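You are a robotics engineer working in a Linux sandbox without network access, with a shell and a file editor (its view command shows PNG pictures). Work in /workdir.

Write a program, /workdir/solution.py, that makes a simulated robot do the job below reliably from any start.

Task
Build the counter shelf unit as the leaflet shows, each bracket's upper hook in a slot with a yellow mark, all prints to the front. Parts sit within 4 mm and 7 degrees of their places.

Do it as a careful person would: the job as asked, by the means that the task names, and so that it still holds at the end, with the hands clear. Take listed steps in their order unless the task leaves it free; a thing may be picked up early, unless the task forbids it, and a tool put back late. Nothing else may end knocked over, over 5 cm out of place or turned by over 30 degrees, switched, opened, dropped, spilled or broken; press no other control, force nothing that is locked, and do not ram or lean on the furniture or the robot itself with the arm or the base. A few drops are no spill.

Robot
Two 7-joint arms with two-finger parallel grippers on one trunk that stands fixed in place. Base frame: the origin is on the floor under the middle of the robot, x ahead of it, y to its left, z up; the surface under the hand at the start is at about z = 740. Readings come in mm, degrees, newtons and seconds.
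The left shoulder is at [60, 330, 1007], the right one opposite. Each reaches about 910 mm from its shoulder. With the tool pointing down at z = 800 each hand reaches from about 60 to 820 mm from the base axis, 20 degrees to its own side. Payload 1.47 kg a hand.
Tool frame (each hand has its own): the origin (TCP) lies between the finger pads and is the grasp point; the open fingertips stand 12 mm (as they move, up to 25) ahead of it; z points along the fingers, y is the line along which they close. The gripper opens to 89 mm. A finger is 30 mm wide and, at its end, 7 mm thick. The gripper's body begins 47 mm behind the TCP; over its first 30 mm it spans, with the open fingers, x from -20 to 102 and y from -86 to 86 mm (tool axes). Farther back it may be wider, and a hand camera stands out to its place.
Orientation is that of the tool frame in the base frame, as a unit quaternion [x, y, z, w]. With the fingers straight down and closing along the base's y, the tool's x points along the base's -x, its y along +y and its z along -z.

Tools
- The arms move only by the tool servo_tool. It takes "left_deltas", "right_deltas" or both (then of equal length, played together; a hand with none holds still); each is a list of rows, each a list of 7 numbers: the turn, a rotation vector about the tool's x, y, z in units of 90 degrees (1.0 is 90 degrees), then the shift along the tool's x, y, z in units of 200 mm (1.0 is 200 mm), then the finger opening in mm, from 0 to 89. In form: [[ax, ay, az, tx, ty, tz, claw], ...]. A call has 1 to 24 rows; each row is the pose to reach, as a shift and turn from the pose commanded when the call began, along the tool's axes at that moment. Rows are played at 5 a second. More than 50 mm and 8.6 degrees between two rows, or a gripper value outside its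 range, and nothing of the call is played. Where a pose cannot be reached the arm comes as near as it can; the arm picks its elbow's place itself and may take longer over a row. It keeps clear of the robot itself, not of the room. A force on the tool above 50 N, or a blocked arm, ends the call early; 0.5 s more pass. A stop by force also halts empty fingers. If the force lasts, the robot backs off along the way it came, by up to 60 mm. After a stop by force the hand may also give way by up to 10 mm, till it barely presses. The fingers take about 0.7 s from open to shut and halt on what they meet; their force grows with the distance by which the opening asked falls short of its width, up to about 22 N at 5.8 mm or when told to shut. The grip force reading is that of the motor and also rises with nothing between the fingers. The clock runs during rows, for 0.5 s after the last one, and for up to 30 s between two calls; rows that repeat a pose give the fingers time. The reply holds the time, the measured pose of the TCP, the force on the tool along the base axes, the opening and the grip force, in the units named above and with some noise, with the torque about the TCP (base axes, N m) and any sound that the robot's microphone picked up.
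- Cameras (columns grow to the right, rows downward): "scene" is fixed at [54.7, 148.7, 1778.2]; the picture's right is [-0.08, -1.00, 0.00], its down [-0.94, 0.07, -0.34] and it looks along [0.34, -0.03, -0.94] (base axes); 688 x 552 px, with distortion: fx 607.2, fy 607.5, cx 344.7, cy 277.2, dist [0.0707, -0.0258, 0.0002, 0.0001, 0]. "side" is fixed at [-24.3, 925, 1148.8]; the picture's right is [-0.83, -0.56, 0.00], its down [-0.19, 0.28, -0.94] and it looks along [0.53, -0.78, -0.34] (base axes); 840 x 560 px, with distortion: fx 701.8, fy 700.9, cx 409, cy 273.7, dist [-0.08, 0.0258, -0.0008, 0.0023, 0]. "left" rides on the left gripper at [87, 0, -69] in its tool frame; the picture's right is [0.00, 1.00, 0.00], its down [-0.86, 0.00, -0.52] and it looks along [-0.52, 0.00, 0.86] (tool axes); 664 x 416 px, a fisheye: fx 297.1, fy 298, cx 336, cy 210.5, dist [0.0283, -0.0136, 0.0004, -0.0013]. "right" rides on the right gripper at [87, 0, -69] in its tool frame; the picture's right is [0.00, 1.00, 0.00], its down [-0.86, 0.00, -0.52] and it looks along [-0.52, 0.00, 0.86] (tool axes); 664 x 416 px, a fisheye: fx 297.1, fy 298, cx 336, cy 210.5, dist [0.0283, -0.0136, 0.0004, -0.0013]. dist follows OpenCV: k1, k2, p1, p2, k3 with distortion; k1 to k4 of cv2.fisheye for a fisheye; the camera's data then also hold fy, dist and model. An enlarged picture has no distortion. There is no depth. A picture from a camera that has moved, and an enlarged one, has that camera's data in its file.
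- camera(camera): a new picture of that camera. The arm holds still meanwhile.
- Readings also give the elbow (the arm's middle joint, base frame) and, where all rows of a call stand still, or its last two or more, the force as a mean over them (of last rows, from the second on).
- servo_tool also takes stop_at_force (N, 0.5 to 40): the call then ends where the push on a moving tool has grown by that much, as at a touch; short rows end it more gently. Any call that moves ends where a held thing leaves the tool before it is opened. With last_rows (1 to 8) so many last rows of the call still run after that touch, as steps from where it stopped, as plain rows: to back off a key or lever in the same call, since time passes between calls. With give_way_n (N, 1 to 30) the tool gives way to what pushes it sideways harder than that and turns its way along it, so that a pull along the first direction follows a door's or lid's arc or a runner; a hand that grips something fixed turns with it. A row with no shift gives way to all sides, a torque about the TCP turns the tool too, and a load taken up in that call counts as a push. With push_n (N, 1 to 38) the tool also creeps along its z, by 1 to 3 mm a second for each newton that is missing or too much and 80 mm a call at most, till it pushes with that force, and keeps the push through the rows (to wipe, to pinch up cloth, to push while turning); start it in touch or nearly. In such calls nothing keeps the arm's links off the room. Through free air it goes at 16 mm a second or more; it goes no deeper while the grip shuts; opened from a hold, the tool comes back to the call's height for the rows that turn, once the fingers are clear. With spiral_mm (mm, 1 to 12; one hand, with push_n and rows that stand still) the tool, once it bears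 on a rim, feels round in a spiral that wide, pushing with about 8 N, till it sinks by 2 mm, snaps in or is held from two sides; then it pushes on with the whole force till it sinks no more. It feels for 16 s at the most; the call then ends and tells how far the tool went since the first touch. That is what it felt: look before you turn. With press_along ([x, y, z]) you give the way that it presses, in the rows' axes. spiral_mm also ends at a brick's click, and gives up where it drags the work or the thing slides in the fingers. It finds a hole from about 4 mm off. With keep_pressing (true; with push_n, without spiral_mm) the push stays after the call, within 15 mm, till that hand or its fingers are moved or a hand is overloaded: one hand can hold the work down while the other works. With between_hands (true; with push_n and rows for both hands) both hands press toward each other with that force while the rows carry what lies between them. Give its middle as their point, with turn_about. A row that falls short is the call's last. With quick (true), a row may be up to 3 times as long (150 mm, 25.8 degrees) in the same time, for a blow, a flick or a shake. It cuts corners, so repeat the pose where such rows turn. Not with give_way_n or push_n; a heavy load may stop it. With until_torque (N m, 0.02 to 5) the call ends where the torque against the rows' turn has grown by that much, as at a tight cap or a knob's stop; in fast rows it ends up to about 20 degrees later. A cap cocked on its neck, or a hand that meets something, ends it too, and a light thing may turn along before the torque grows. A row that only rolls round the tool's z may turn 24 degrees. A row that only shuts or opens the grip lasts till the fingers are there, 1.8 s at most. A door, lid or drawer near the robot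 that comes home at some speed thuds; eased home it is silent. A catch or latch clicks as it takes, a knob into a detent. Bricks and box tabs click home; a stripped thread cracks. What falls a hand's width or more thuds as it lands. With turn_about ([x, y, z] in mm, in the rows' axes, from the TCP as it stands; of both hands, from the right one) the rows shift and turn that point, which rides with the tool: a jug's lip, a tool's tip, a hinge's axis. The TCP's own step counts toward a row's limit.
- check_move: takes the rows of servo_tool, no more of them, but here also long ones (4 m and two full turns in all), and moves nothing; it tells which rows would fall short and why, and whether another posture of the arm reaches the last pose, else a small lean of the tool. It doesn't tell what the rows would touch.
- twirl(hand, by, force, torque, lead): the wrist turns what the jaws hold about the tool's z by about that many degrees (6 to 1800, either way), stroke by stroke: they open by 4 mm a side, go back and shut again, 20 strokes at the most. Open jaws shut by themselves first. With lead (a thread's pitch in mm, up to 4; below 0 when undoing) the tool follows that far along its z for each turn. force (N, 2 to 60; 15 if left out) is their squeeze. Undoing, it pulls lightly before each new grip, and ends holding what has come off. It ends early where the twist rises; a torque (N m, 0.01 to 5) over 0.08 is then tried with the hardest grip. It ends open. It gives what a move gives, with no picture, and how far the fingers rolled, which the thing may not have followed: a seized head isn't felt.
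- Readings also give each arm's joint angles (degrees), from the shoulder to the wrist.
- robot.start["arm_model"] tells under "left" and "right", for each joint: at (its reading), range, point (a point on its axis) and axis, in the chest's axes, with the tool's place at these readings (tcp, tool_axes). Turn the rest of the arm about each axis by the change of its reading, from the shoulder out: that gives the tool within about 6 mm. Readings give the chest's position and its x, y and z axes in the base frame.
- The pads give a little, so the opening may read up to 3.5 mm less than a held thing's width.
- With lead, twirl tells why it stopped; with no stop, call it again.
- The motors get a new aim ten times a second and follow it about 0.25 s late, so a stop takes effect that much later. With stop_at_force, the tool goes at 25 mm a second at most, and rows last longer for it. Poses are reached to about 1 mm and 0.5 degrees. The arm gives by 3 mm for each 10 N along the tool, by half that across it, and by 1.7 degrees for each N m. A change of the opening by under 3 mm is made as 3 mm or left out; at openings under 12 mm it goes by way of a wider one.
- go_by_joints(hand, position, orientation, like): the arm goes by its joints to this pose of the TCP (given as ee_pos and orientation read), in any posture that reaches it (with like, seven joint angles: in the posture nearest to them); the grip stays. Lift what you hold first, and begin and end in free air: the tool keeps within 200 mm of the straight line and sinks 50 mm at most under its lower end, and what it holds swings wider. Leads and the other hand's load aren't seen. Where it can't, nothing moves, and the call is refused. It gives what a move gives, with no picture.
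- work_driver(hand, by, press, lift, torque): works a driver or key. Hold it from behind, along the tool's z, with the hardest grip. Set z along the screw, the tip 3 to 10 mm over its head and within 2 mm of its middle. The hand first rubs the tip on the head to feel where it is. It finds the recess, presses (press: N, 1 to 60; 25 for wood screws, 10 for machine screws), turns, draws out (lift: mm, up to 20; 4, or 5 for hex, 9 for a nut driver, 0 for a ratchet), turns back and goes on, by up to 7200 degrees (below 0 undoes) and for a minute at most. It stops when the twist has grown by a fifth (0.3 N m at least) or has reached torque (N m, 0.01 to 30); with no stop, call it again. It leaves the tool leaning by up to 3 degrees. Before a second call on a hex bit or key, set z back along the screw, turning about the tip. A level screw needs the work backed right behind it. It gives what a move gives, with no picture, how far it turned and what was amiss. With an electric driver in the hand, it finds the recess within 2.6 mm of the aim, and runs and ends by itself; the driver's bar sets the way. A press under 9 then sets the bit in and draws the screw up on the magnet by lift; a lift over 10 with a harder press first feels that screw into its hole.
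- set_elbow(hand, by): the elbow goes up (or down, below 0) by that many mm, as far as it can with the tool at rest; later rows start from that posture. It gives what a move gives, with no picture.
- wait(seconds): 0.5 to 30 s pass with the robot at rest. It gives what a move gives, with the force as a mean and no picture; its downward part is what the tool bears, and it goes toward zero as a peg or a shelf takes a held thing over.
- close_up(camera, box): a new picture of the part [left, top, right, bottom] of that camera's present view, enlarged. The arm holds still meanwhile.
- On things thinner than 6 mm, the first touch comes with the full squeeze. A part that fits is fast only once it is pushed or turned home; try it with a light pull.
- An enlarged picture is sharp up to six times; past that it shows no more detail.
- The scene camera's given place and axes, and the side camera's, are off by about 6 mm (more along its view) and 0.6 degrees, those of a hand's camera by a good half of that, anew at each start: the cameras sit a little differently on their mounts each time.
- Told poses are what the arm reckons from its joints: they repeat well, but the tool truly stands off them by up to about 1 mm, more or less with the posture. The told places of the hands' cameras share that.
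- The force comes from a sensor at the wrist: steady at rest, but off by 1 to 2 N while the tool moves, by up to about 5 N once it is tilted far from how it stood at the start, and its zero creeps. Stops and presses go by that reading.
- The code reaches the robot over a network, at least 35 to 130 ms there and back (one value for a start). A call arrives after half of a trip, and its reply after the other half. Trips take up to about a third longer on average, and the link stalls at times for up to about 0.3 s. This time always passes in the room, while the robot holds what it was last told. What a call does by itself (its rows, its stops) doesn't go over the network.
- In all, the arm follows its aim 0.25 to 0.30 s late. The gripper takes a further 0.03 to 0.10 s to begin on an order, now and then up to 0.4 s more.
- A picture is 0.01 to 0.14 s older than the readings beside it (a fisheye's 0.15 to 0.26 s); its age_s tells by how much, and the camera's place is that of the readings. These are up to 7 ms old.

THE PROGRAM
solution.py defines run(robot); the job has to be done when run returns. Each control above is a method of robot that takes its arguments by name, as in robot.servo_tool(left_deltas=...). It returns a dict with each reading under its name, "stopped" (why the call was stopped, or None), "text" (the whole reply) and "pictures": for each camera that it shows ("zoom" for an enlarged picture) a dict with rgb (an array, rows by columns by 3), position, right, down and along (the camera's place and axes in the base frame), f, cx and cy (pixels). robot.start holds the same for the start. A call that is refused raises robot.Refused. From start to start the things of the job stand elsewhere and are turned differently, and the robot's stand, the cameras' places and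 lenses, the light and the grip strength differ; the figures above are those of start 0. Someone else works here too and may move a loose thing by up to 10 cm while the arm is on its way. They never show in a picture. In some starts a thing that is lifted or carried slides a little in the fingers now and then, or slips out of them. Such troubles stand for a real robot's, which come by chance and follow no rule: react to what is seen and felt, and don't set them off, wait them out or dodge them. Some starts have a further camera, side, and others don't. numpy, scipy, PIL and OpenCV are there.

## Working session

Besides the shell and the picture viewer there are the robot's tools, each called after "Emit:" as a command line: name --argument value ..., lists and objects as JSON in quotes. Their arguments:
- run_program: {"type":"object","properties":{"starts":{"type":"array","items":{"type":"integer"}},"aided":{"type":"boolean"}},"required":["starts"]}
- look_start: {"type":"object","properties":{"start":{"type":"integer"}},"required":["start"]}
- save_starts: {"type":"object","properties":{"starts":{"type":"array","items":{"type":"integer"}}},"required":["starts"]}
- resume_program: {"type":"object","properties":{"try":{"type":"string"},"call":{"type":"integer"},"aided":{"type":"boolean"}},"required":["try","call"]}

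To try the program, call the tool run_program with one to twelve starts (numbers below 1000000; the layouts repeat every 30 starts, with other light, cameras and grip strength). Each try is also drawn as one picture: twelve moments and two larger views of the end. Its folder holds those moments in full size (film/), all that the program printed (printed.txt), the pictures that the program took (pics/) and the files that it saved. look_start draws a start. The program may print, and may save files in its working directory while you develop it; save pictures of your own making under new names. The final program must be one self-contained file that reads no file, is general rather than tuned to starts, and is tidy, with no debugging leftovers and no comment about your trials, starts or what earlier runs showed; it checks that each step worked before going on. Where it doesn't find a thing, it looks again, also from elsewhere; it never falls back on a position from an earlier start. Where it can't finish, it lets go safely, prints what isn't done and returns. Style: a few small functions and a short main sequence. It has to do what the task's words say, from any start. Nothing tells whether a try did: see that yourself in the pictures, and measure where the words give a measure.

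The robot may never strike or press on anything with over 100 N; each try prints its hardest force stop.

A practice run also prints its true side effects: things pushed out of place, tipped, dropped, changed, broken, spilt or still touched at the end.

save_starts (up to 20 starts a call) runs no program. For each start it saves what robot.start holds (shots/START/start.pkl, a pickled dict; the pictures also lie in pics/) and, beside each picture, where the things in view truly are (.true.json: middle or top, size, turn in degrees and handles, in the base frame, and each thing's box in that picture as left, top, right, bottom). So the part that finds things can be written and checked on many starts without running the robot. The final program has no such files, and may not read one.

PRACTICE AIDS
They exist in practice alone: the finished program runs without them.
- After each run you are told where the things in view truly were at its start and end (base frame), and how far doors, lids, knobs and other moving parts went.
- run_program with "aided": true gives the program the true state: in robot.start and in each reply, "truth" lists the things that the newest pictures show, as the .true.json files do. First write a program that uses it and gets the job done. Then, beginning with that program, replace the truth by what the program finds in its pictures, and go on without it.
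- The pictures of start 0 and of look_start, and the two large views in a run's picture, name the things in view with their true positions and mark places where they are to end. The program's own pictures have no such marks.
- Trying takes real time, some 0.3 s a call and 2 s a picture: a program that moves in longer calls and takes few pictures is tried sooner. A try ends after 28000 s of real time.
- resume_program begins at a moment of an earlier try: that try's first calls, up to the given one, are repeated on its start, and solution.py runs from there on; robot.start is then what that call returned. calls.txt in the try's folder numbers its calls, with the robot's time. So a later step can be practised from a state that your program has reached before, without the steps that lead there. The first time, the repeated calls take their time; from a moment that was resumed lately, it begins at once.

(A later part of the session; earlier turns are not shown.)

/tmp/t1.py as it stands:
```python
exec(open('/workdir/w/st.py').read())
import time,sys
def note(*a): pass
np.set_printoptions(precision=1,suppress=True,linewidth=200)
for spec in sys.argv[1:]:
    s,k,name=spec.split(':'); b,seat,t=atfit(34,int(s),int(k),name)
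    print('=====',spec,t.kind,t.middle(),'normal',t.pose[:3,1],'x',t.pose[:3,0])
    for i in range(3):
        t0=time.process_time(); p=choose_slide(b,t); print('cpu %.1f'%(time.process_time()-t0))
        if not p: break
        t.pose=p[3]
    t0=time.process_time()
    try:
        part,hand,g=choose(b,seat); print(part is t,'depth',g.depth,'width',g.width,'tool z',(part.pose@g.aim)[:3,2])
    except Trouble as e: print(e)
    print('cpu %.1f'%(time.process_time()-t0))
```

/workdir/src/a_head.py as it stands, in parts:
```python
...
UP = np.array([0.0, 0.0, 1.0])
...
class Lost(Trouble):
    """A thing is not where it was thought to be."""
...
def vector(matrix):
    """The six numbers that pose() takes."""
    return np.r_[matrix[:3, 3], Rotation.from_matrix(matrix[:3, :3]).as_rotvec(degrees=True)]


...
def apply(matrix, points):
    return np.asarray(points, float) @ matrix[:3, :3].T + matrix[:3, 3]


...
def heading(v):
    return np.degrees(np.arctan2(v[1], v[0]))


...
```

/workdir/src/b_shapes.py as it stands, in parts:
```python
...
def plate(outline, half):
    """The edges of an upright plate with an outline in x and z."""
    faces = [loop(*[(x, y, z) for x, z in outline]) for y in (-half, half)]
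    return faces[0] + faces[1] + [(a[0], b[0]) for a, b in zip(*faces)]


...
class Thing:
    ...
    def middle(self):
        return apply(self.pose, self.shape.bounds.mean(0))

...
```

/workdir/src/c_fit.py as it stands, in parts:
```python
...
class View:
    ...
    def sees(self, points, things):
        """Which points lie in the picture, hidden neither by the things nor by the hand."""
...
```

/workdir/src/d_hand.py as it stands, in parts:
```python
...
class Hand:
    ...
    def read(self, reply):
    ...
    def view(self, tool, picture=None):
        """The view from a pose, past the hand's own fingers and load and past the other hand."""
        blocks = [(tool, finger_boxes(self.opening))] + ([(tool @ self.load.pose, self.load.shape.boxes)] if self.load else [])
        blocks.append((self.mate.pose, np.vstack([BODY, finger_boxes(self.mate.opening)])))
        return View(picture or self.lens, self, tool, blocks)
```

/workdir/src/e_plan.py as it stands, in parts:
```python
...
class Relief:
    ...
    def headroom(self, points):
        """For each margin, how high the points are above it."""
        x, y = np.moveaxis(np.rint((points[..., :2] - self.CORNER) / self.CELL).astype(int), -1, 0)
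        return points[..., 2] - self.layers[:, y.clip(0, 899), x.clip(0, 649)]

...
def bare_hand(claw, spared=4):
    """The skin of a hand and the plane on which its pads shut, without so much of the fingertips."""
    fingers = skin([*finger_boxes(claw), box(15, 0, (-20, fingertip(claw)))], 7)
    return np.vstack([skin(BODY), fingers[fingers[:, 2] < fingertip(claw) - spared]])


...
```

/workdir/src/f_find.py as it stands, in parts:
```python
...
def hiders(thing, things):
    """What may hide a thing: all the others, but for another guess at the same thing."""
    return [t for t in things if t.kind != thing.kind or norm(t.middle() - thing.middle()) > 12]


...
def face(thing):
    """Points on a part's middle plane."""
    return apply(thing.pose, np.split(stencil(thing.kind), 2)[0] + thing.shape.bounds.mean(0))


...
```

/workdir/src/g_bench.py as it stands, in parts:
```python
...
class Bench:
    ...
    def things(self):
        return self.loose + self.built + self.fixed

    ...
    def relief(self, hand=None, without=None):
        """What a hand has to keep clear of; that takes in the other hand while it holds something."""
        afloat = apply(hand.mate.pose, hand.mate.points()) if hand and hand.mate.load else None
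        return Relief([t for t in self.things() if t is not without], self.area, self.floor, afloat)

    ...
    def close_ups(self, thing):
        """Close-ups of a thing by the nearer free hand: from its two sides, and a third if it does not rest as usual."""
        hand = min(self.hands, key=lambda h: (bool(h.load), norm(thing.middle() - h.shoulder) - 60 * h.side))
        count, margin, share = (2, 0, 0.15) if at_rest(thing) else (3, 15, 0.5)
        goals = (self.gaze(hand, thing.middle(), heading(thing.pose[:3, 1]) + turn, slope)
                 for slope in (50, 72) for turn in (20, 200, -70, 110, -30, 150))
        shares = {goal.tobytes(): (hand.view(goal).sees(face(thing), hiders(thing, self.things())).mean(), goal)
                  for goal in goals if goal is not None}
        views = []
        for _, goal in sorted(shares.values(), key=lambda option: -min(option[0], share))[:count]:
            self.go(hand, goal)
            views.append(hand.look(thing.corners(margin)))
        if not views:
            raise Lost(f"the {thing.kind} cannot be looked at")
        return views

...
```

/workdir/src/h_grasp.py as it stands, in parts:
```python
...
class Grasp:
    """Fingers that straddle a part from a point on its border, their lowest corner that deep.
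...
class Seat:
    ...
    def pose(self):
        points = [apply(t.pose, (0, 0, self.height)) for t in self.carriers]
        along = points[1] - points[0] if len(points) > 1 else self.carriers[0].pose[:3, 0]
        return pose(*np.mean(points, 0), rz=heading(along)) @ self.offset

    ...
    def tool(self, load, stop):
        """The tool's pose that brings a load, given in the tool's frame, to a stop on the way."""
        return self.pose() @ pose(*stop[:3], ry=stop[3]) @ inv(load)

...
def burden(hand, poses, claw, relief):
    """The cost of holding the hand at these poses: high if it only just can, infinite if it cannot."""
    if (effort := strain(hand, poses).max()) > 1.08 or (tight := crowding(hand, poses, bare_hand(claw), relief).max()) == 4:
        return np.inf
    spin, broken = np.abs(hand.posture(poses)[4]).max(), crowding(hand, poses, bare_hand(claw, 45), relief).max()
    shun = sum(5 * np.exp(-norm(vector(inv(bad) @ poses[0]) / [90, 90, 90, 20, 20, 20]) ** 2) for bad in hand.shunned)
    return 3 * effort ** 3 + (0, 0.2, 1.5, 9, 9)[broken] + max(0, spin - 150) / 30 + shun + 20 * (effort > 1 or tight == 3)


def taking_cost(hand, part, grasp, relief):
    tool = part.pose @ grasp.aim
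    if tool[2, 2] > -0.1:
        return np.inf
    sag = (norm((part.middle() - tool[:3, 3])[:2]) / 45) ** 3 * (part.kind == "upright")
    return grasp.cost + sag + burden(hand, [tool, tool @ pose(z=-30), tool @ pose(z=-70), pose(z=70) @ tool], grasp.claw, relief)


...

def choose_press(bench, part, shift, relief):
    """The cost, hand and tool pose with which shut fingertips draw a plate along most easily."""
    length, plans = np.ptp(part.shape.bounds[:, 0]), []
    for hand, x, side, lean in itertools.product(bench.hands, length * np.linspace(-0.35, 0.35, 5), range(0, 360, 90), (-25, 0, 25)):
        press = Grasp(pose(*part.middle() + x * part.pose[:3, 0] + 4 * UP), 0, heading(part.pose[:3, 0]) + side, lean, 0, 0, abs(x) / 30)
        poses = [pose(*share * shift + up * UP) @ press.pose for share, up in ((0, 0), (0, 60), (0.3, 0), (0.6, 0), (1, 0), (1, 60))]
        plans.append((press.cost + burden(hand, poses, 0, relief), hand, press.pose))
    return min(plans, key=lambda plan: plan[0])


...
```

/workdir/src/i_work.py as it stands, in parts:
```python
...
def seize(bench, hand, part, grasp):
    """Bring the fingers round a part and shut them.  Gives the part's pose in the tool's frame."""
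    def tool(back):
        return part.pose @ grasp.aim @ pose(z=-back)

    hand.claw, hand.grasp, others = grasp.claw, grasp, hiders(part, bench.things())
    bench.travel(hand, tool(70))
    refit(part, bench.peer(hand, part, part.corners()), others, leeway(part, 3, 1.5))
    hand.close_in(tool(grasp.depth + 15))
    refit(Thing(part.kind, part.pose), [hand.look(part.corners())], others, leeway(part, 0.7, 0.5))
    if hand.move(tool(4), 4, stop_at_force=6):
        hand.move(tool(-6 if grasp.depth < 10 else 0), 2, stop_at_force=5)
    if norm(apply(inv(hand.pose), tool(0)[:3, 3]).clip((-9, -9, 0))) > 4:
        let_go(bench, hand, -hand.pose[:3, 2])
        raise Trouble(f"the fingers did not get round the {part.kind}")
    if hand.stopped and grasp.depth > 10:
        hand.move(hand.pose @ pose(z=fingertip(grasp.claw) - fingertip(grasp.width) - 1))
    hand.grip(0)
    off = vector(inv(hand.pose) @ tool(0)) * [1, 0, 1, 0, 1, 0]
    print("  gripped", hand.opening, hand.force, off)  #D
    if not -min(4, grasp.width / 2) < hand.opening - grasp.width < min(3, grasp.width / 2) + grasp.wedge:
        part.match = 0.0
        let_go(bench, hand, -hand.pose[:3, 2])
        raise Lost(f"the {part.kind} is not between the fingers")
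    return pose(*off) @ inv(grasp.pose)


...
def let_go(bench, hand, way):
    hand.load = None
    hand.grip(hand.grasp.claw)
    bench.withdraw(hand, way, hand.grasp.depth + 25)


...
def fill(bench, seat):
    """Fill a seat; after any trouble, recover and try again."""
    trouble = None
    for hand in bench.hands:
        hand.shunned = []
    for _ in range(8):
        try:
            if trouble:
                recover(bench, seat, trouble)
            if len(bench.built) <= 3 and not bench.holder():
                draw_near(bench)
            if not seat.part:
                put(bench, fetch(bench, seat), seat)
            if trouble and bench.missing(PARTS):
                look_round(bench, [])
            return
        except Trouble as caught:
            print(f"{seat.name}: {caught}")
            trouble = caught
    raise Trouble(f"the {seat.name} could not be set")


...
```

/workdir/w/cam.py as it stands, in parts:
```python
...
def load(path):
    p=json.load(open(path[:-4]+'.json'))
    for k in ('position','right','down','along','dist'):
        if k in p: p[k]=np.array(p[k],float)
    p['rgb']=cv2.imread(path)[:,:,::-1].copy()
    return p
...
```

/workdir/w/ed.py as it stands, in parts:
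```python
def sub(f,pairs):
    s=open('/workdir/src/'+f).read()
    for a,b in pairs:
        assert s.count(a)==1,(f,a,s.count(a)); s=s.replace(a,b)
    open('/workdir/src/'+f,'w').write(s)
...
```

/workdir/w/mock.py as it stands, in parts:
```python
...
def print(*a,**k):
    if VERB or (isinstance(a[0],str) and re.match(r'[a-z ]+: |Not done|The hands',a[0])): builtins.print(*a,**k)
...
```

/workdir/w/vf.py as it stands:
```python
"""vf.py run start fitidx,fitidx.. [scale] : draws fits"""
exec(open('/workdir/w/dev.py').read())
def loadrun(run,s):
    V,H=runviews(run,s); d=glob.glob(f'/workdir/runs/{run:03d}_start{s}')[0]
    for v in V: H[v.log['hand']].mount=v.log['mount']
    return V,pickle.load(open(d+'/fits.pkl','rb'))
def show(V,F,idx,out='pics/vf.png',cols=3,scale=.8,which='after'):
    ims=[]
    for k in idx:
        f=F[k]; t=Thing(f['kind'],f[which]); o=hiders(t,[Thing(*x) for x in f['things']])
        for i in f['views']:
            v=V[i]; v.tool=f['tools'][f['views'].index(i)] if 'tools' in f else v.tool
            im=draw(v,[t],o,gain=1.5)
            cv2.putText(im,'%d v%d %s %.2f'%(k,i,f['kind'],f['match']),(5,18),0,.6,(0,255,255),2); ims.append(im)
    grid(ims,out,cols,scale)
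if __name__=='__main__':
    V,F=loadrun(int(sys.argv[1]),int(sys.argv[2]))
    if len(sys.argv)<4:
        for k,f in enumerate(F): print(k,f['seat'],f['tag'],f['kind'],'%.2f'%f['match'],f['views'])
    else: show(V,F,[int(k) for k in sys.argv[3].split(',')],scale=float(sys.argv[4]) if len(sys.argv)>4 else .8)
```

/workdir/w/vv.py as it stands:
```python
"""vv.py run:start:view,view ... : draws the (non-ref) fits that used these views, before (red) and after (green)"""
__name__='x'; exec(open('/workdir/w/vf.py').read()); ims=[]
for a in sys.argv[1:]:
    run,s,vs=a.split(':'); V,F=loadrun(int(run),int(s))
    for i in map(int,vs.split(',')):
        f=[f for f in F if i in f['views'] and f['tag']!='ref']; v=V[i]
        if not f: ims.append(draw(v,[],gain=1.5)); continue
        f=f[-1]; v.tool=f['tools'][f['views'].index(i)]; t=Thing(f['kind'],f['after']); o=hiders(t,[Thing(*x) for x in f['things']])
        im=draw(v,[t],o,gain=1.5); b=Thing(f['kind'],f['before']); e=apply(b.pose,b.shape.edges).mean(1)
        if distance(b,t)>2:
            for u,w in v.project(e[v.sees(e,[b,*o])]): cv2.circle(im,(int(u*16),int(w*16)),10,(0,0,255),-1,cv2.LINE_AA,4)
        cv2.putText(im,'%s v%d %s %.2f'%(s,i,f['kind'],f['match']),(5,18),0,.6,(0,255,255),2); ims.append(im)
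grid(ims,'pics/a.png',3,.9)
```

```bash
cd /workdir; cut -c1-220 runs/036_start182/log.txt | grep -v "^\[(" | head -120
```

```text
== bottom fence call 298 t 0 cpu 1
 slide 5.8 ('left', array([ 397.29,  157.99,  782.53,  100.09, -123.66,   22.19]), array([ -0., -80.,   0.]), array([373.52,  38.4 , 759.43, -63.22,  77.97, -77.97]))
   [308] stop: stopped in row 17 (left hand): the force on the tool changed by as much as was a
  slid [  0.61 -78.29   0.97] [0.2 5.7 6.5]
   check left hand would fall short: row 15, 16, 17 (row 15: joint 2, 7 at its end (1 is at the shoulder); short by 2.0 mm and 23.0 degrees; another posture of [34.4, 1.7, -5.8, 142.6, 43.8, 36.4, -109.2]
   check left hand would fall short: row 13, 14, 15, 16, 17, 18, 19, 20, 21 (row 13: the arm would meet the robot's body; short by 3.0 mm and 139.0 degrees; an [-6.8, -12.7, 21.1, 141.4, 40.2, 61.3, 150.3]
  inspect fence [(0.67, 0.0), (0.67, -0.3), (0.67, 0.16), (0.66, 0.0)]
  fit  fence 0.67 [-0.02  0.01  0.01 -0.01 -0.   -0.  ] v [0, 1, 2]
 slide -4.8 None
 slide -4.8 None
 plan right 6.5 [-37.5  -22.52  15.    -0.   127.28 127.28] 42 0.0
  fit  fence 0.77 [-0.42 -0.62  0.39 -0.07  0.16 -0.55] v [3, 4]
  fit  fence 0.85 [-0.2   0.03 -0.13  0.03  0.17 -0.07] v [5]
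   [350] stop: stopped in row 4 (right hand): the force on the tool changed by as much as was a
  gripped 0.0 [-0.1 -0.2 -0.4] [ 0.05 -0.    2.25  0.    0.05 -0.  ]
bottom fence: the fence is not between the fingers
   gone fence 0.7485066230071449 2.8607302749233607
   stray fence 0.58 0.74 [394.  52. 763.] [393.  49. 760.]
   stray fence 0.56 0.75 [392.  53. 766.] [393.  49. 760.]
   stray fence 0.55 0.75 [394.  56. 751.] [393.  49. 760.]
   stray fence 0.53 0.75 [394.  57. 770.] [393.  49. 760.]
   stray fence 0.52 0.75 [396.  60. 757.] [393.  49. 760.]
   stray fence 0.52 0.75 [395.  54. 763.] [393.  49. 760.]
   stray fence 0.51 0.75 [394.  62. 765.] [393.  49. 760.]
   stray fence 0.49 0.74 [396.  54. 774.] [393.  49. 760.]
  fit seated fence 0.48 [ 0.2  -0.11 -8.15 -0.27  0.1   0.09] v [14, 13, 9, 15, 11]
  inspect fence [(0.71, -0.3), (0.71, 0.0), (0.7, 0.0), (0.71, 0.16)]
  fit  fence 0.71 [0. 0. 0. 0. 0. 0.] v [16, 17, 18]
 slide -4.8 None
 slide -4.8 None
 slide -4.8 None
 plan right 6.5 [-37.5  -22.52  15.    -0.   127.28 127.28] 42 0.0
  fit  fence 0.73 [-0.65 -0.19  0.59  0.02 -0.12 -0.24] v [19, 20]
  fit  fence 0.85 [-0.13  0.09 -0.14 -0.07  0.14 -0.03] v [21]
   [438] stop: stopped in row 4 (right hand): the force on the tool changed by as much as was a
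  gripped 0.0 [ 0.   0.2 -0.2] [-0.1  -0.    2.2  -0.    0.01  0.  ]
bottom fence: the fence is not between the fingers
   gone fence 0.7397625881252196 2.942496459638871
   stray fence 0.58 0.74 [394.  53. 758.] [392.  50. 760.]
   stray fence 0.55 0.74 [392.  56. 762.] [392.  50. 760.]
   stray fence 0.52 0.74 [393.  57. 761.] [392.  50. 760.]
   stray fence 0.52 0.74 [392.  53. 768.] [392.  50. 760.]
   stray fence 0.52 0.74 [394.  59. 753.] [392.  50. 760.]
   stray fence 0.50 0.73 [393.  62. 766.] [392.  50. 760.]
   stray fence 0.50 0.73 [393.  53. 774.] [392.  50. 760.]
   stray fence 0.50 0.73 [393.  65. 771.] [392.  50. 760.]
  fit seated fence 0.51 [-0.35  0.23 -7.48 -0.74 -0.21 -0.01] v [30, 29, 25, 27, 31]
  inspect fence [(0.71, -0.3), (0.71, 0.0), (0.71, 0.0), (0.71, 0.15)]
  fit  fence 0.71 [-0.01 -0.   -0.    0.   -0.   -0.  ] v [32, 33, 34]
 slide -4.9 None
 slide -4.9 None
 slide -4.9 None
 plan right 6.5 [-37.5  -22.52  15.   -90.    -0.    -0.  ] 42 0.0
  fit  fence 0.69 [-0.13 -0.24  0.66 -0.19 -0.2   0.27] v [35, 36]
  fit  fence 0.85 [ 0.11  0.33  0.49 -0.61  0.03 -0.04] v [37]
   [526] stop: stopped in row 5 (right hand): the force on the tool changed by as much as was a
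  gripped 0.0 [-0.1 -0.2 -0.6] [ 0.18 -0.    1.79 -0.    0.11  0.  ]
bottom fence: the fence is not between the fingers
   gone panel 0.6003726635456671 6.252635225350842
   gone fence 0.6930608941340889 7.449472564189803
   stray panel 0.24 0.61 [422. -44. 800.] [418. -48. 793.]
   stray panel 0.23 0.48 [420. -49. 823.] [422. -48. 819.]
   stray panel 0.22 0.48 [421. -46. 816.] [422. -46. 814.]
   stray panel 0.22 0.44 [421. -52. 812.] [421. -52. 811.]
   stray panel 0.21 0.45 [422. -50. 814.] [421. -45. 812.]
   stray panel 0.21 0.46 [421. -56. 826.] [417. -44. 824.]
   stray panel 0.20 0.61 [421. -51. 800.] [417. -48. 794.]
   stray panel 0.20 0.41 [420. -34. 832.] [421. -30. 842.]
   stray fence 0.62 0.75 [394.  52. 759.] [393.  51. 760.]
   stray fence 0.58 0.75 [394.  54. 765.] [393.  51. 760.]
   stray fence 0.57 0.75 [395.  56. 769.] [393.  51. 760.]
   stray fence 0.56 0.75 [393.  60. 761.] [393.  51. 760.]
   stray fence 0.54 0.75 [395.  52. 754.] [393.  51. 760.]
   stray fence 0.53 0.75 [392.  64. 749.] [393.  51. 760.]
   stray fence 0.53 0.75 [393.  52. 770.] [393.  51. 760.]
   stray fence 0.52 0.75 [397.  67. 757.] [393.  51. 760.]
  fit seated fence 0.50 [ 0.08 -0.05 -8.02 -0.44 -0.32 -0.21] v [46, 45, 41, 47, 43]
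  inspect fence [(0.69, -0.22), (0.69, 0.0), (0.69, 0.0), (0.69, 0.17)]
  fit  fence 0.69 [-0.  0. -0.  0. -0. -0.] v [48, 49, 50]
 slide -6.2 None
 slide -6.2 None
 slide -6.2 None
 plan right 5.2 [-37.5  -22.52  15.    -0.   127.28 127.28] 42 0.0
  fit  fence 0.77 [-0.2  -0.08  0.48  0.08 -0.09 -0.4 ] v [51, 52]
  fit  fence 0.84 [-0.27  0.23 -0.2  -0.31  0.03  0.07] v [53]
   [612] stop: stopped in row 4 (right hand): the force on the tool changed by as much as was a
bottom fence: the fingers did not get round the fence
 slide 3.1 ('right', array([ 395.2 ,   94.05,  792.81,  109.88, -116.37,   24.36]), array([ 7.07, -7.07,  0.  ]), array([384.78,  44.06, 759.43, -67.7 ,  71.69, -71.69]))
   [629] stop: stopped in row 21 (right hand): the force on the tool changed by as much as was 
  slid [  5.4   -3.35 -11.41] [-2.7  2.7  4.8]
   check left hand would fall short: row 14, 15, 16, 17, 18, 19, 20, 21, 22, 23 (row 14: the arm would meet the robot's body; short by 1.0 mm and 93.0 degrees; [22.0, -30.5, 37.8, 155.5, 0.9, 46.6, 137.2]
  inspect fence [(0.71, 0.0), (0.71, -0.3), (0.71, 0.15), (0.71, 0.0)]
  fit  fence 0.71 [-0.01  0.    0.    0.    0.   -0.01] v [54, 55, 56]
 slide -5.6 None
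 slide -5.6 None
 plan left 5.7 [-37.5  -22.52  15.    -0.   127.28 127.28] 42 0.0
   check left hand would fall short: row 14, 15, 16, 17, 18, 19, 20, 21, 22, 23, 24 (row 14: joint 7 at its end (1 is at the shoulder); short by 2.0 mm and 125 [45.6, 3.8, 24.0, 125.6, -30.3, 70.8, -152.1]
  fit  fence 0.75 [ 0.02  0.46  0.44  0.26 -0.22 -0.12] v [57, 58]
  fit  fence 0.84 [-0.22  0.08 -0.12 -0.03  0.09  0.01] v [59]
   [670] stop: stopped in row 4 (left hand): the force on the tool changed by as much as was as
  gripped 0.0 [ 0.1  0.1 -0.1] [ 0.19 -0.    2.33 -0.    0.34  0.  ]
bottom fence: the fence is not between the fingers
   gone fence 0.740561026223612 9.16469249228571
   stray fence 0.61 0.74 [391.  55. 758.] [393.  51. 760.]
   stray fence 0.59 0.75 [394.  54. 752.] [392.  51. 759.]
   stray fence 0.57 0.74 [394.  52. 765.] [393.  51. 760.]
   stray fence 0.54 0.74 [391.  58. 764.] [393.  51. 760.]
   stray fence 0.54 0.73 [393.  63. 761.] [393.  51. 760.]
   stray fence 0.53 0.73 [393.  67. 750.] [393.  51. 760.]
   stray fence 0.52 0.77 [391.  48. 771.] [392.  51. 759.]
   stray fence 0.50 0.74 [391.  39. 752.] [393.  51. 760.]
  fit seated fence 0.50 [-0.16  0.62 -8.65 -0.75 -0.13 -0.09] v [68, 67, 65, 63, 69]
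  inspect fence [(0.73, 0.0), (0.73, -0.3), (0.73, 0.14), (0.73, 0.0)]
  fit  fence 0.73 [ 0. -0.  0.  0. -0.  0.] v [70, 71, 72]
 slide -5.6 None
 slide -5.6 None
 slide -5.6 None
 plan left 5.7 [-37.5  -22.52  15.    -0.   127.28 127.28] 42 0.0
  fit  fence 0.69 [-1.34  0.22  0.2  -0.11  0.04 -0.56] v [73, 74]
  fit  fence 0.84 [ 0.15  0.12 -0.1  -0.12  0.07  0.02] v [75]
```

```bash
cd /workdir && sed -n '346,356p' runs/036_start182/calls.txt | cut -c1-300; ls runs/036_start182 | head -20; OMP_NUM_THREADS=1 python3 w/vv.py 36:182:3,4,5,16,17,18
```

```text
346 684.2 s servo_tool
347 685.3 s wait
348 685.4 s close_up
349 686.9 s servo_tool
350 688.3 s servo_tool
351 689.8 s servo_tool
352 691.3 s servo_tool
353 693.2 s servo_tool
354 694.1 s servo_tool
355 695.0 s servo_tool
356 695.4 s check_move
calls.txt
film
film.png
fits.pkl
log.txt
pics
printed.txt
solution.py
state_bottom_fence.pkl
truth.pkl
views.pkl
```

View /workdir/pics/a.png

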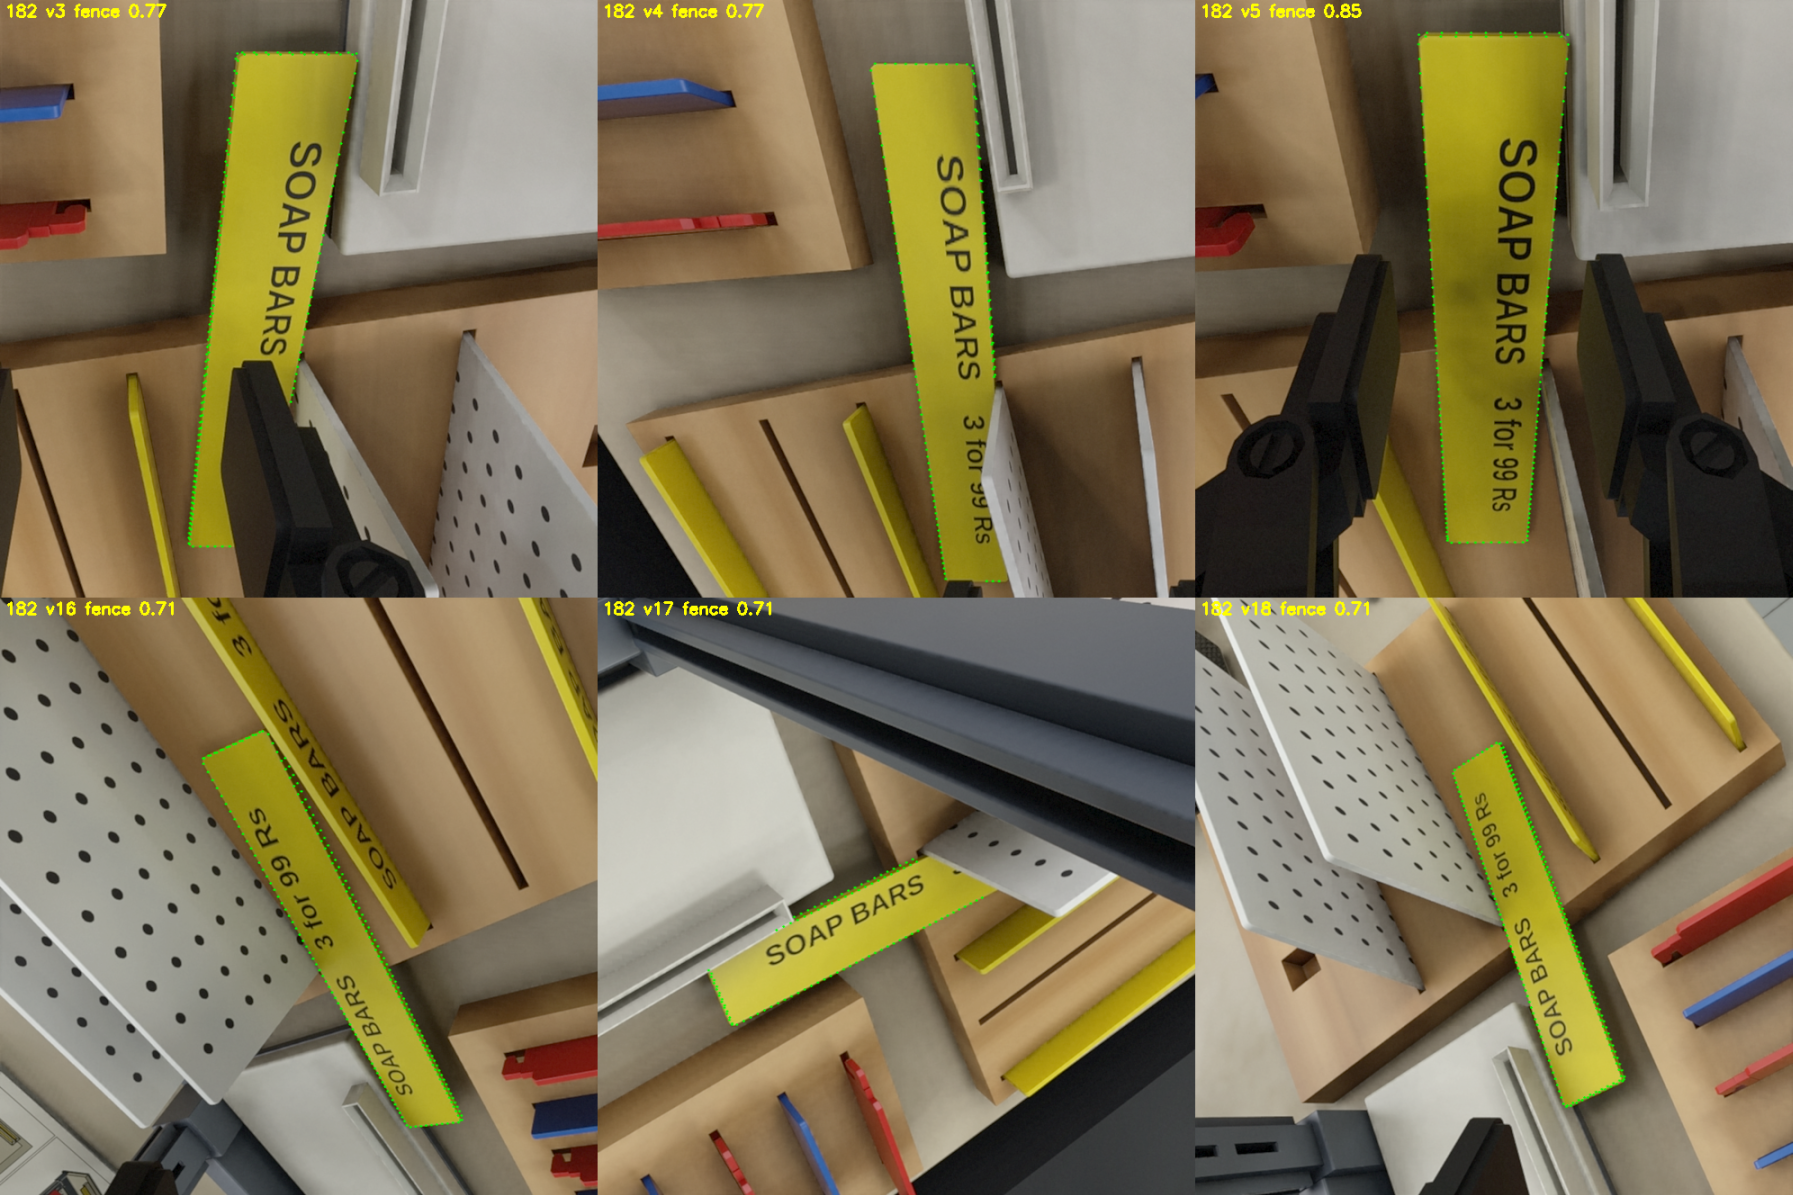

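```bash
cd /workdir && cat w/x11.py; cat runs/035_start187/log.txt | cut -c1-200 | head -60; python3 - <<'E'
import pickle,numpy as np
np.set_printoptions(precision=2,suppress=True,linewidth=200)
F=pickle.load(open('/workdir/runs/036_start182/fits.pkl','rb'))
for f in F[:4]: print(f['kind'],f['after'][:3], f['tools'][-1][:3,3])
E
```

```text
def truth_of(word,near):
    return min(((norm(np.subtract(t['centre'],near)),t['centre'],t['yaw'],t.get('tilt')) for t in _TRUTH[0] if word in t['name']),default=None)
def rows(hand,lst,**o):
    r=hand.robot.servo_tool(**{hand.name+'_deltas':lst},**o); hand.read(r); return r
def run(robot):
    bench,seat,rest=restore(robot); part=bench.loose[-1]; hand=bench.hands[0]; others=hiders(part,bench.things())
    def see(tag):
        v=hand.look(part.corners(20)); f=locate(part,[v],others,(3,0.3,3,.2,2,.2)); d=f.middle()-part.middle(); part.pose=f.pose
        print(tag,'match %.2f'%f.match,'moved',d,'mid',f.middle(),truth_of('fence',f.middle()))
    def over(up,x=0,turn=0):
        m=apply(part.pose,(x,0,15)); return tool_pose((m[0],m[1],m[2]+1.5+up),heading(part.pose[:3,0])+turn)
    turn=min((0,180),key=lambda t:strain(hand,over(100,0,t))[0]+abs(hand.posture(over(100,0,t))[4][0])/200)
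    hand.claw=0; bench.go(hand,over(90,0,turn)); see('start')
    for force,by in((3,15),(8,-15)):
        hand.close_in(over(33,0,turn)); hand.shift((0,0,-14),2,stop_at_force=3); print(' touch',hand.pose[:3,3],hand.force,'tip',hand.pose[2,3]-part.middle()[2]-1.5)
        r=rows(hand,[[0,0,0,0,0,0,0]]*3+[[0,0,0,0,by*k/5/200,0,0] for k in range(1,6)]+[[0,0,0,0,by/200,0,0]],push_n=force); print(' dragged',hand.pose[:3,3],hand.force,r['text'][:200])
        hand.shift((0,0,60)); see('drag %g'%force)
    for force in(0,3,8):
        hand.grip(42); hand.close_in(over(29,0,turn)); hand.shift((0,0,-16),2,stop_at_force=3); print(' touch',hand.pose[:3,3],hand.force,'tip',hand.pose[2,3]-part.middle()[2]+1.5)
        if force: rows(hand,[[0,0,0,0,0,0,42]]*4,push_n=force); print(' pressed',hand.pose[:3,3],hand.force)
        rows(hand,[[0,0,0,0,0,0,0]]*2); print(' shut',hand.opening,hand.pose[:3,3],hand.force); hand.claw=0
        hand.shift((0,0,20),4); hand.call('wait',seconds=2); print(' lifted',hand.opening,hand.force); hand.look(part.corners(20)); print(truth_of('fence',part.middle()))
        hand.shift((0,0,-19),3,stop_at_force=3); hand.grip(42); hand.shift((0,0,60)); see('pinch %g'%force)
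start match 0.82 moved [ 0.4  -1.23 -0.02] mid [393.96 -64.2  760.67] (np.float64(213.7429701136091), [547.0, 84.0, 778.0], 6.0, 0)
   [897] stop: stopped in row 7 (left hand): the force on the tool changed by as much as was as
 touch [394.3 -63.4 785.8] [ 0.3 -0.8  0.5] tip 23.630997749861876
 dragged [380.  -65.5 785.8] [ 1.4 -0.2  3.7] time: 1538.5
left_ee_pos: [380.0, -65.5, 785.8]
left_orientation: [0.754, -0.657, 0.003, -0.002]
left_force: [1.4, -0.2, 3.7]
left_ft_torque: [0.18, 0.03, -0.01]
left_opening: 0.0
left_finger_force: 2
drag 3 match 0.84 moved [-13.96  -2.41  -0.23] mid [380.   -66.62 760.44] (np.float64(225.5707403973414), [547.0, 84.0, 778.0], 6.0, 0)
   [909] stop: stopped in row 8 (left hand): the force on the tool changed by as much as was as
 touch [379.8 -66.4 785.8] [ 0.1 -0.6  0.4] tip 23.85998072202119
 dragged [394.6 -65.9 785.5] [-2.1 -1.1  8.6] time: 1550.9
left_ee_pos: [394.6, -65.9, 785.5]
left_orientation: [0.754, -0.657, 0.004, -0.001]
left_force: [-2.1, -1.1, 8.6]
left_ft_torque: [0.13, 0.08, 0.02]
left_opening: 0.0
left_finger_force: 2
drag 8 match 0.84 moved [14.87  1.26 -0.23] mid [394.88 -65.36 760.21] (np.float64(213.93214468938132), [547.0, 84.0, 778.0], 6.0, 0)
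   [917] stop: stopped in row 7 (left hand): the force on the tool changed by as much as was as
 touch [394.8 -65.7 782.4] [ 0.5 -0.5  0.5] tip 23.687341035765712
 shut 29.9 [394.7 -65.7 783.5] [-0.3 -1.6  2. ]
 lifted 29.9 [ 0.2 -0.5 -0.3]
(np.float64(213.93214468938132), [547.0, 84.0, 778.0], 6.0, 0)
   [923] stop: stopped in row 7 (left hand): the force on the tool changed by as much as was as
pinch 0 match 0.80 moved [-0.03  0.76  0.04] mid [394.84 -64.6  760.25] (np.float64(213.42189909928962), [547.0, 84.0, 778.0], 6.0, 0)
   [935] stop: stopped in row 7 (left hand): the force on the tool changed by as much as was as
 touch [394.7 -65.3 782.2] [ 0.2 -0.3  0.7] tip 23.44895411846062
 pressed [394.8 -65.3 782.2] [0.  0.3 2.8]
 shut 29.9 [394.7 -66.1 783.4] [-1.1 -0.9  4.4]
 lifted 29.9 [ 0.5 -0.4 -0.1]
(np.float64(213.42189909928962), [547.0, 84.0, 778.0], 6.0, 0)
   [942] stop: stopped in row 7 (left hand): the force on the tool changed by as much as was as
pinch 3 match 0.80 moved [0.18 0.51 0.04] mid [395.03 -64.09 760.29] (np.float64(212.93592965921133), [547.0, 84.0, 778.0], 6.0, 0)
   [955] stop: stopped in row 7 (left hand): the force on the tool changed by as much as was as
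 touch [394.7 -65.1 782.6] [ 0.4 -0.3  0.6] tip 23.80986154964137
 pressed [395.1 -65.2 782.4] [-0.5  1.   7.5]
 shut 29.9 [394.8 -66.3 783.4] [-2.3  1.  10.8]
 lifted 29.9 [ 0.4 -0.5 -0.3]
(np.float64(212.93592965921133), [547.0, 84.0, 778.0], 6.0, 0)
   [962] stop: stopped in row 7 (left hand): the force on the tool changed by as much as was as
pinch 8 match 0.82 moved [0.19 0.6  0.05] mid [395.22 -63.5  760.34] (np.float64(212.3801700636548), [547.0, 84.0, 778.0], 6.0, 0)
calls 966 sim 1614.8 real 85 cpu 1
fence [[ -0.14  -0.01   0.99 377.7 ]
 [ -0.99   0.01  -0.14  50.05]
 [ -0.01  -1.    -0.01 759.06]] [358.6 -42.1 921. ]
fence [[ -0.14  -0.01   0.99 378.15]
 [ -0.99   0.    -0.14  50.4 ]
 [  0.    -1.    -0.01 759.68]] [434.7  13.4 891.4]
fence [[ -0.14  -0.01   0.99 378.04]
 [ -0.99  -0.    -0.14  50.62]
 [  0.    -1.    -0.01 759.65]] [397.9  85.4 799.5]
fence [[ -0.03   1.     0.   431.09]
 [ -1.    -0.03  -0.   206.49]
 [ -0.    -0.     1.   754.74]] [ 369.5  482.5 1159.5]
```

```bash
cd /workdir && cat w/ed.py && cat > /tmp/e1.py <<'E'
exec(open('/workdir/w/ed.py').read())
sub('h_grasp.py',[
('''    shun = sum(5 * np.exp(-norm(vector(inv(bad) @ poses[0]) / [90, 90, 90, 20, 20, 20]) ** 2) for bad in hand.shunned)
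''','''    offsets = [vector(inv(bad) @ poses[0]) for bad in hand.shunned]
    shun = sum(5 * np.exp(-norm(off / [90, 90, 90, 20, 20, 20]) ** 2) + 5 * np.exp(-norm(off[:3] / 15) ** 2) for off in offsets)
'''),
('''    return grasp.cost + sag + burden(hand, [tool, tool @ pose(z=-30), tool @ pose(z=-70), pose(z=70) @ tool], grasp.claw, relief)
''','''    ledge = 2 * max(0, -relief.headroom(apply(tool, bare_hand(grasp.claw, -1)))[1].min()) ** 1.5 if grasp.depth < 10 else 0
    way = [tool, tool @ pose(z=-30), tool @ pose(z=-70), pose(z=70) @ tool]
    return grasp.cost + sag + ledge + burden(hand, way, grasp.claw, relief)
'''),
('''def choose_press(bench, part, shift, relief):
    """The cost, hand and tool pose with which shut fingertips draw a plate along most easily."""
    length, plans = np.ptp(part.shape.bounds[:, 0]), []
    for hand, x, side, lean in itertools.product(bench.hands, length * np.linspace(-0.35, 0.35, 5), range(0, 360, 90), (-25, 0, 25)):
        press = Grasp(pose(*part.middle() + x * part.pose[:3, 0] + 4 * UP), 0, heading(part.pose[:3, 0]) + side, lean, 0, 0, abs(x) / 30)
''','''def overhang(part, x, relief):
    """How far a spot along a plate that lies down is beyond whatever bears the plate."""
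    points = face(part)
    room, along = relief.headroom(points)[0], (points - part.middle()) @ part.pose[:3, 0]
    borne = along[room < max(room.min(), 1.5) + 3]
    return max(0, borne.min() + 8 - x, x + 8 - borne.max())


def choose_press(bench, part, outcome, shift, relief):
    """The cost, hand and tool pose with which shut fingertips draw a plate along most easily."""
    length, plans = np.ptp(part.shape.bounds[:, 0]), []
    for hand, x, side, lean in itertools.product(bench.hands, length * np.linspace(-0.35, 0.35, 7), range(0, 360, 90), (-25, 0, 25)):
        cost = abs(x) / 30 + (overhang(part, x, relief) + overhang(outcome, x, relief)) / 4
        press = Grasp(pose(*part.middle() + x * part.pose[:3, 0] + 4 * UP), 0, heading(part.pose[:3, 0]) + side, lean, 0, 0, cost)
'''),
('choose_press(bench, part, shift, relief)\n            if','choose_press(bench, part, outcome, shift, relief)\n            if'),
])
sub('i_work.py',[
('''        part.match = 0.0
        let_go(bench, hand, -hand.pose[:3, 2])
        raise Lost(f"the {part.kind} is not between the fingers")''','''        part.match = 0.0
        for either in bench.hands:
            either.shunned.append(tool(0))
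        let_go(bench, hand, -hand.pose[:3, 2])
        raise Lost(f"the {part.kind} is not between the fingers")'''),
('    for _ in range(8):\n        try:','    for _ in range(12):\n        try:'),
])
sub('g_bench.py',[
('''        shares = {goal.tobytes(): (hand.view(goal).sees(face(thing), hiders(thing, self.things())).mean(), goal)
                  for goal in goals if goal is not None}
        views = []
        for _, goal in sorted(shares.values(), key=lambda option: -min(option[0], share))[:count]:
''','''        distinct = {goal.tobytes(): goal for goal in goals if goal is not None}.values()
        others, views = hiders(thing, self.things()), []
        for goal in sorted(distinct, key=lambda goal: -min(hand.view(goal).sees(face(thing), others).mean(), share))[:count]:
'''),
])
E
python3 /tmp/e1.py && OMP_NUM_THREADS=1 python3 /tmp/t1.py 187:120:lower_fence 182:24:bottom_fence 182:73:lower_left_bracket 184:131:lower_right_divider 194:57:upper_panel
```

```text
def sub(f,pairs):
    s=open('/workdir/src/'+f).read()
    for a,b in pairs:
        assert s.count(a)==1,(f,a,s.count(a)); s=s.replace(a,b)
    open('/workdir/src/'+f,'w').write(s)
def between(f,a,b,new):
    s=open('/workdir/src/'+f).read(); i=s.index(a); j=s.index(b,i) if b else len(s)
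    open('/workdir/src/'+f,'w').write(s[:i]+new+s[j:])
===== 187:120:lower_fence fence [393.6 -63.  760.7] normal [-0. -0. -1.] x [ 0.1 -1.   0. ]
 slide -4.2 None
cpu 2.4
 plan left 7.5 [ 37.5 -22.5  15.  -90.   -0.   -0. ] 42 0.0
True depth 3.0 width 30.0 tool z [-0. -0. -1.]
cpu 3.6
===== 182:24:bottom_fence fence [388.2 115.3 752.7] normal [ 0.  -0.1 -1. ] x [-0.2 -1.   0.1]
 slide 15.1 ('left', array([ 395. ,  147.3,  783.7,  100.1, -123.7,   22.2]), array([ -0., -80.,   0.]), array([373.5,  38.4, 759.4, -63.2,  78. , -78. ]))
cpu 1.8
 slide 4.0 None
cpu 1.3
 plan right 15.3 [-52.5 -22.5  15.   -0.  127.3 127.3] 42 0.0
True depth 3.0 width 30.0 tool z [ 0. -0. -1.]
cpu 1.9
===== 182:73:lower_left_bracket bracket [283.4  88.1 755.3] normal [-0.1 -0.7  0.7] x [ 1.  -0.1 -0. ]
 slide 4.5 ('left', array([ 282.4,   77.4,  788.7, -107.9,  118. ,   23.9]), array([-21.2,  21.2,   0. ]), array([299.4,  85. , 764.6,  89.9,  -4. ,  -4. ]))
cpu 8.3
 slide -3.7 None
cpu 0.5
 plan left 7.6 [ -75.5   23.2  -11.1   -0.  -127.3  127.3] 34 0.0
True depth 3.0 width 22.2 tool z [ 0.  0. -1.]
cpu 1.5
===== 184:131:lower_right_divider divider [422.7  65.9 765.3] normal [ 0.1 -0.   1. ] x [ 1.  -0.3 -0.1]
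 slide 3.0 ('right', array([397.6,  73. , 800.1,  21.3, 153.7,  -4.7]), array([-52.,  30.,   0.]), array([376.2, 115.1, 765.1,  89.4, -12.4, -12.4]))
cpu 6.6
 slide -6.6 None
cpu 0.6
 plan right 4.6 [ -0.   16.9  20.   69.3  69.3 -69.3] 78 0.0
True depth 3.0 width 66.0 tool z [-0.  0. -1.]
cpu 2.6
===== 194:57:upper_panel panel [ 476.  -195.6  760.1] normal [ 0. -0.  1.] x [-0.1 -1.  -0. ]
 slide 28.9 ('right', array([ 476. , -195.6,  789.6,  119.9, -134.2,   -0. ]), array([-7.8, 29. ,  0. ]), array([ 516.4, -172. ,  759.6,   66.1,  -74. ,  -74. ]))
cpu 24.1
 slide 20.8 None
cpu 11.2
 plan right 32.9 [-93.5   0.  108.5 180.    0.    0. ] 27 9.899494936611664
True depth 14 width 3.0 tool z [ 0.7 -0.1 -0.7]
cpu 12.1
```

```bash
cd /workdir && python3 w/res.py 34 194 upper_panel - lower_left_bracket 57
```

```text
resume 034_start194 call 517
```

Emit:
resume_program --try "034_start194" --call 517

```text
start 194: the program ran to its end; ended at 1242 s after 152 calls; force stops 0; side effects: none; picture: runs/037_start194/film.png
truly, at the start (base frame, mm): shelf base middle [537.0, 68.0, 761.0], turned -92.0 degrees; slotted upright middle [670.0, -155.0, 856.0], turned 73.0 degrees; back panel middle [463.0, -193.0, 794.0], turned -86.0 degrees; slotted upright middle [692.0, 89.0, 856.0], turned -11.0 degrees; back panel middle [518.0, -189.0, 794.0], turned -86.0 degrees; shelf bracket middle [376.0, 167.0, 765.0], turned -91.0 degrees; shelf divider middle [389.0, 198.0, 764.0], turned -1.0 degrees; shelf bracket middle [375.0, 105.0, 765.0], turned -91.0 degrees; shelf divider middle [388.0, 136.0, 764.0], turned -1.0 degrees; metal shelf middle [356.0, 351.0, 757.0], turned -91.0 degrees; price fence middle [368.0, -199.0, 761.0], turned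 -86.0 degrees; shelf bracket middle [374.0, 43.0, 765.0], turned -91.0 degrees; shelf divider middle [388.0, 74.0, 764.0], turned -1.0 degrees; shelf bracket middle [373.0, -19.0, 765.0], turned -91.0 degrees; shelf divider middle [387.0, 12.0, 764.0], turned -1.0 degrees; metal shelf middle [467.0, 348.0, 757.0], turned -90.0 degrees
truly, at the end (base frame, mm): shelf base middle [537.0, 68.0, 761.0], turned -92.0 degrees; slotted upright middle [581.0, -39.0, 864.0], turned -92.0 degrees; back panel middle [585.0, 66.0, 831.0], turned -92.0 degrees; slotted upright middle [589.0, 171.0, 864.0], turned -92.0 degrees; back panel middle [585.0, 66.0, 928.0], turned -92.0 degrees; shelf bracket middle [376.0, 167.0, 765.0], turned -91.0 degrees; shelf divider middle [389.0, 198.0, 764.0], turned -1.0 degrees; shelf bracket middle [375.0, 105.0, 765.0], turned -91.0 degrees; shelf divider middle [388.0, 136.0, 764.0], turned -1.0 degrees; metal shelf middle [356.0, 351.0, 757.0], turned -91.0 degrees; price fence middle [367.0, -199.0, 761.0], turned -86.0 degrees; shelf bracket middle [374.0, 43.0, 765.0], turned -91.0 degrees; shelf divider middle [388.0, 74.0, 764.0], turned -1.0 degrees; shelf bracket middle [373.0, -19.0, 765.0], turned -91.0 degrees; shelf divider middle [387.0, 12.0, 764.0], turned -1.0 degrees; metal shelf middle [467.0, 348.0, 757.0], turned -90.0 degrees
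```

```bash
cd /workdir && cut -c1-170 runs/037_start194/log.txt | grep -v "^\[(\|felt\|stop:\|fit ref" | head -50; python3 w/res.py 34 182 lower_left_bracket - lower_right_bracket 73
```

```text
== upper panel call 517 t 0 cpu 1
 slide 28.9 ('right', array([ 475.96, -195.57,  789.55,  119.95, -134.21,   -0.  ]), array([-7.76, 28.98,  0.  ]), array([ 516.39, -172.02,  759.64,   66.12,  -73.99,  -7
  slid [-7.86 29.27 -4.45] [ 0.4 -0.6  2.9]
   check right hand would fall short: row 21 (row 21: the arm would meet the robot's body; short by 60.0 mm and 0.0 degrees; another posture of the arm reaches [35.3, 29.
   check right hand would fall short: row 13, 14, 15, 16, 17, 18 (row 13: the arm would meet the robot's body; short by 1.0 mm and 8.0 degrees; another posture [19.2, -8.
   check right hand would fall short: row 14, 15, 16, 17, 18, 19, 20, 21, 22, 23 (row 14: joint 7 at its end (1 is at the shoulder); short by 3.0 mm and 122.0  [80.5, 2.4
  inspect panel [(0.73, 0.0)]
  fit  panel 0.73 [ 0.  0. -0.  0.  0.  0.] v [0, 1, 2]
 slide 20.5 None
 slide 20.5 None
 plan left 32.7 [ 93.5   -0.   108.49   0.   180.     0.  ] 27 9.899494936611664
  fit  panel 0.83 [ 0.39  0.86 -0.67  0.01  0.08  0.07] v [3, 4]
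  fit  panel 0.87 [-0.07 -0.05 -0.12  0.04  0.   -0.01] v [5]
  gripped 12.4 [-0.7  2.2  5.1] [-0.84  0.    0.96 -0.    0.25  0.  ]
   check right hand would fall short: row 14, 15 (row 14: joint 7 at its end (1 is at the shoulder); short by 2.0 mm and 14.0 degrees; another posture of the a [49.0, -22
  inspect panel [(0.73, 0.0)]
  fit shown panel 0.73 [ 1.02  0.45  2.36 -0.45  0.   -0.19] v [6, 7]
  fit  panel 0.76 [ 0.23  0.21 -0.08  0.08  0.03  0.05] v [8, 9]
  fit  panel 0.66 [-0.01 -0.38  0.02 -0.23 -0.    0.11] v [10]
  gripped 2.8 [-0.1 -0.6  0.3] [-0.06 -0.    0.08  0.   -0.04  0.  ]
   short left [-46.  56.   7.   4. -13.  16.] [-0.2, -1.8, -30.7, 83.7, -5.5, 105.5, -7.9]
  fit  upright 0.73 [ 1.06  0.23 -0.28  0.12 -0.3   0.04] v [11, 12]
  fit  upright 0.75 [ 1.22  0.91  0.23  0.04 -0.4   0.21] v [13, 14]
  fit held panel 0.68 [-4.66  0.   -2.88  0.    2.15 -0.  ] v [15]
   at [ -0.19   0.03 105.65]
  fit held panel 0.74 [-0.04  0.   -0.12  0.    0.11  0.  ] v [16]
  fit held panel 0.62 [ 0.    0.   -0.3   0.   -0.05 -0.  ] v [17]
  fit seated panel 0.60 [-0.12  0.27  0.41  0.23 -0.24 -0.1 ] v [18, 19]
calls 669 sim 1241.6 real 310 cpu 83
resume 034_start182 call 674
```

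Emit:
resume_program --try "034_start182" --call 674

```text
start 182: the program ran to its end; ended at 1668 s after 182 calls; force stops 0; side effects: none; picture: runs/038_start182/film.png
truly, at the start (base frame, mm): shelf base middle [488.0, 205.0, 761.0], turned -92.0 degrees; slotted upright middle [622.0, 0.0, 856.0], turned 4.0 degrees; back panel middle [408.0, -47.0, 794.0], turned -88.0 degrees; slotted upright middle [602.0, 139.0, 856.0], turned -124.0 degrees; back panel middle [463.0, -45.0, 794.0], turned -88.0 degrees; shelf bracket middle [312.0, 299.0, 765.0], turned -94.0 degrees; shelf divider middle [327.0, 330.0, 764.0], turned -4.0 degrees; shelf bracket middle [307.0, 238.0, 765.0], turned -94.0 degrees; shelf divider middle [323.0, 268.0, 764.0], turned -4.0 degrees; metal shelf middle [296.0, 486.0, 757.0], turned -96.0 degrees; price fence middle [313.0, -50.0, 761.0], turned -88.0 degrees; shelf bracket middle [303.0, 176.0, 765.0], turned -94.0 degrees; shelf divider middle [318.0, 206.0, 764.0], turned -4.0 degrees; shelf bracket middle [299.0, 114.0, 765.0], turned -94.0 degrees; shelf divider middle [314.0, 144.0, 764.0], turned -4.0 degrees; metal shelf middle [427.0, 489.0, 757.0], turned -92.0 degrees
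truly, at the end (base frame, mm): shelf base middle [488.0, 205.0, 761.0], turned -92.0 degrees; slotted upright middle [533.0, 99.0, 864.0], turned -91.0 degrees; back panel middle [536.0, 204.0, 831.0], turned 88.0 degrees; slotted upright middle [539.0, 309.0, 864.0], turned -92.0 degrees; back panel middle [491.0, 36.0, 786.0], turned -79.0 degrees; shelf bracket middle [310.0, 317.0, 765.0], turned -99.0 degrees; shelf divider middle [327.0, 345.0, 764.0], turned -9.0 degrees; shelf bracket middle [300.0, 256.0, 765.0], turned -99.0 degrees; shelf divider middle [317.0, 284.0, 764.0], turned -9.0 degrees; metal shelf middle [296.0, 486.0, 757.0], turned -96.0 degrees; price fence middle [388.0, 116.0, 753.0], turned -101.0 degrees; shelf bracket middle [290.0, 194.0, 765.0], turned -99.0 degrees; shelf divider middle [307.0, 223.0, 764.0], turned -9.0 degrees; shelf bracket middle [489.0, 309.0, 836.0], turned -92.0 degrees; shelf divider middle [298.0, 161.0, 764.0], turned -9.0 degrees; metal shelf middle [427.0, 489.0, 757.0], turned -92.0 degrees
```

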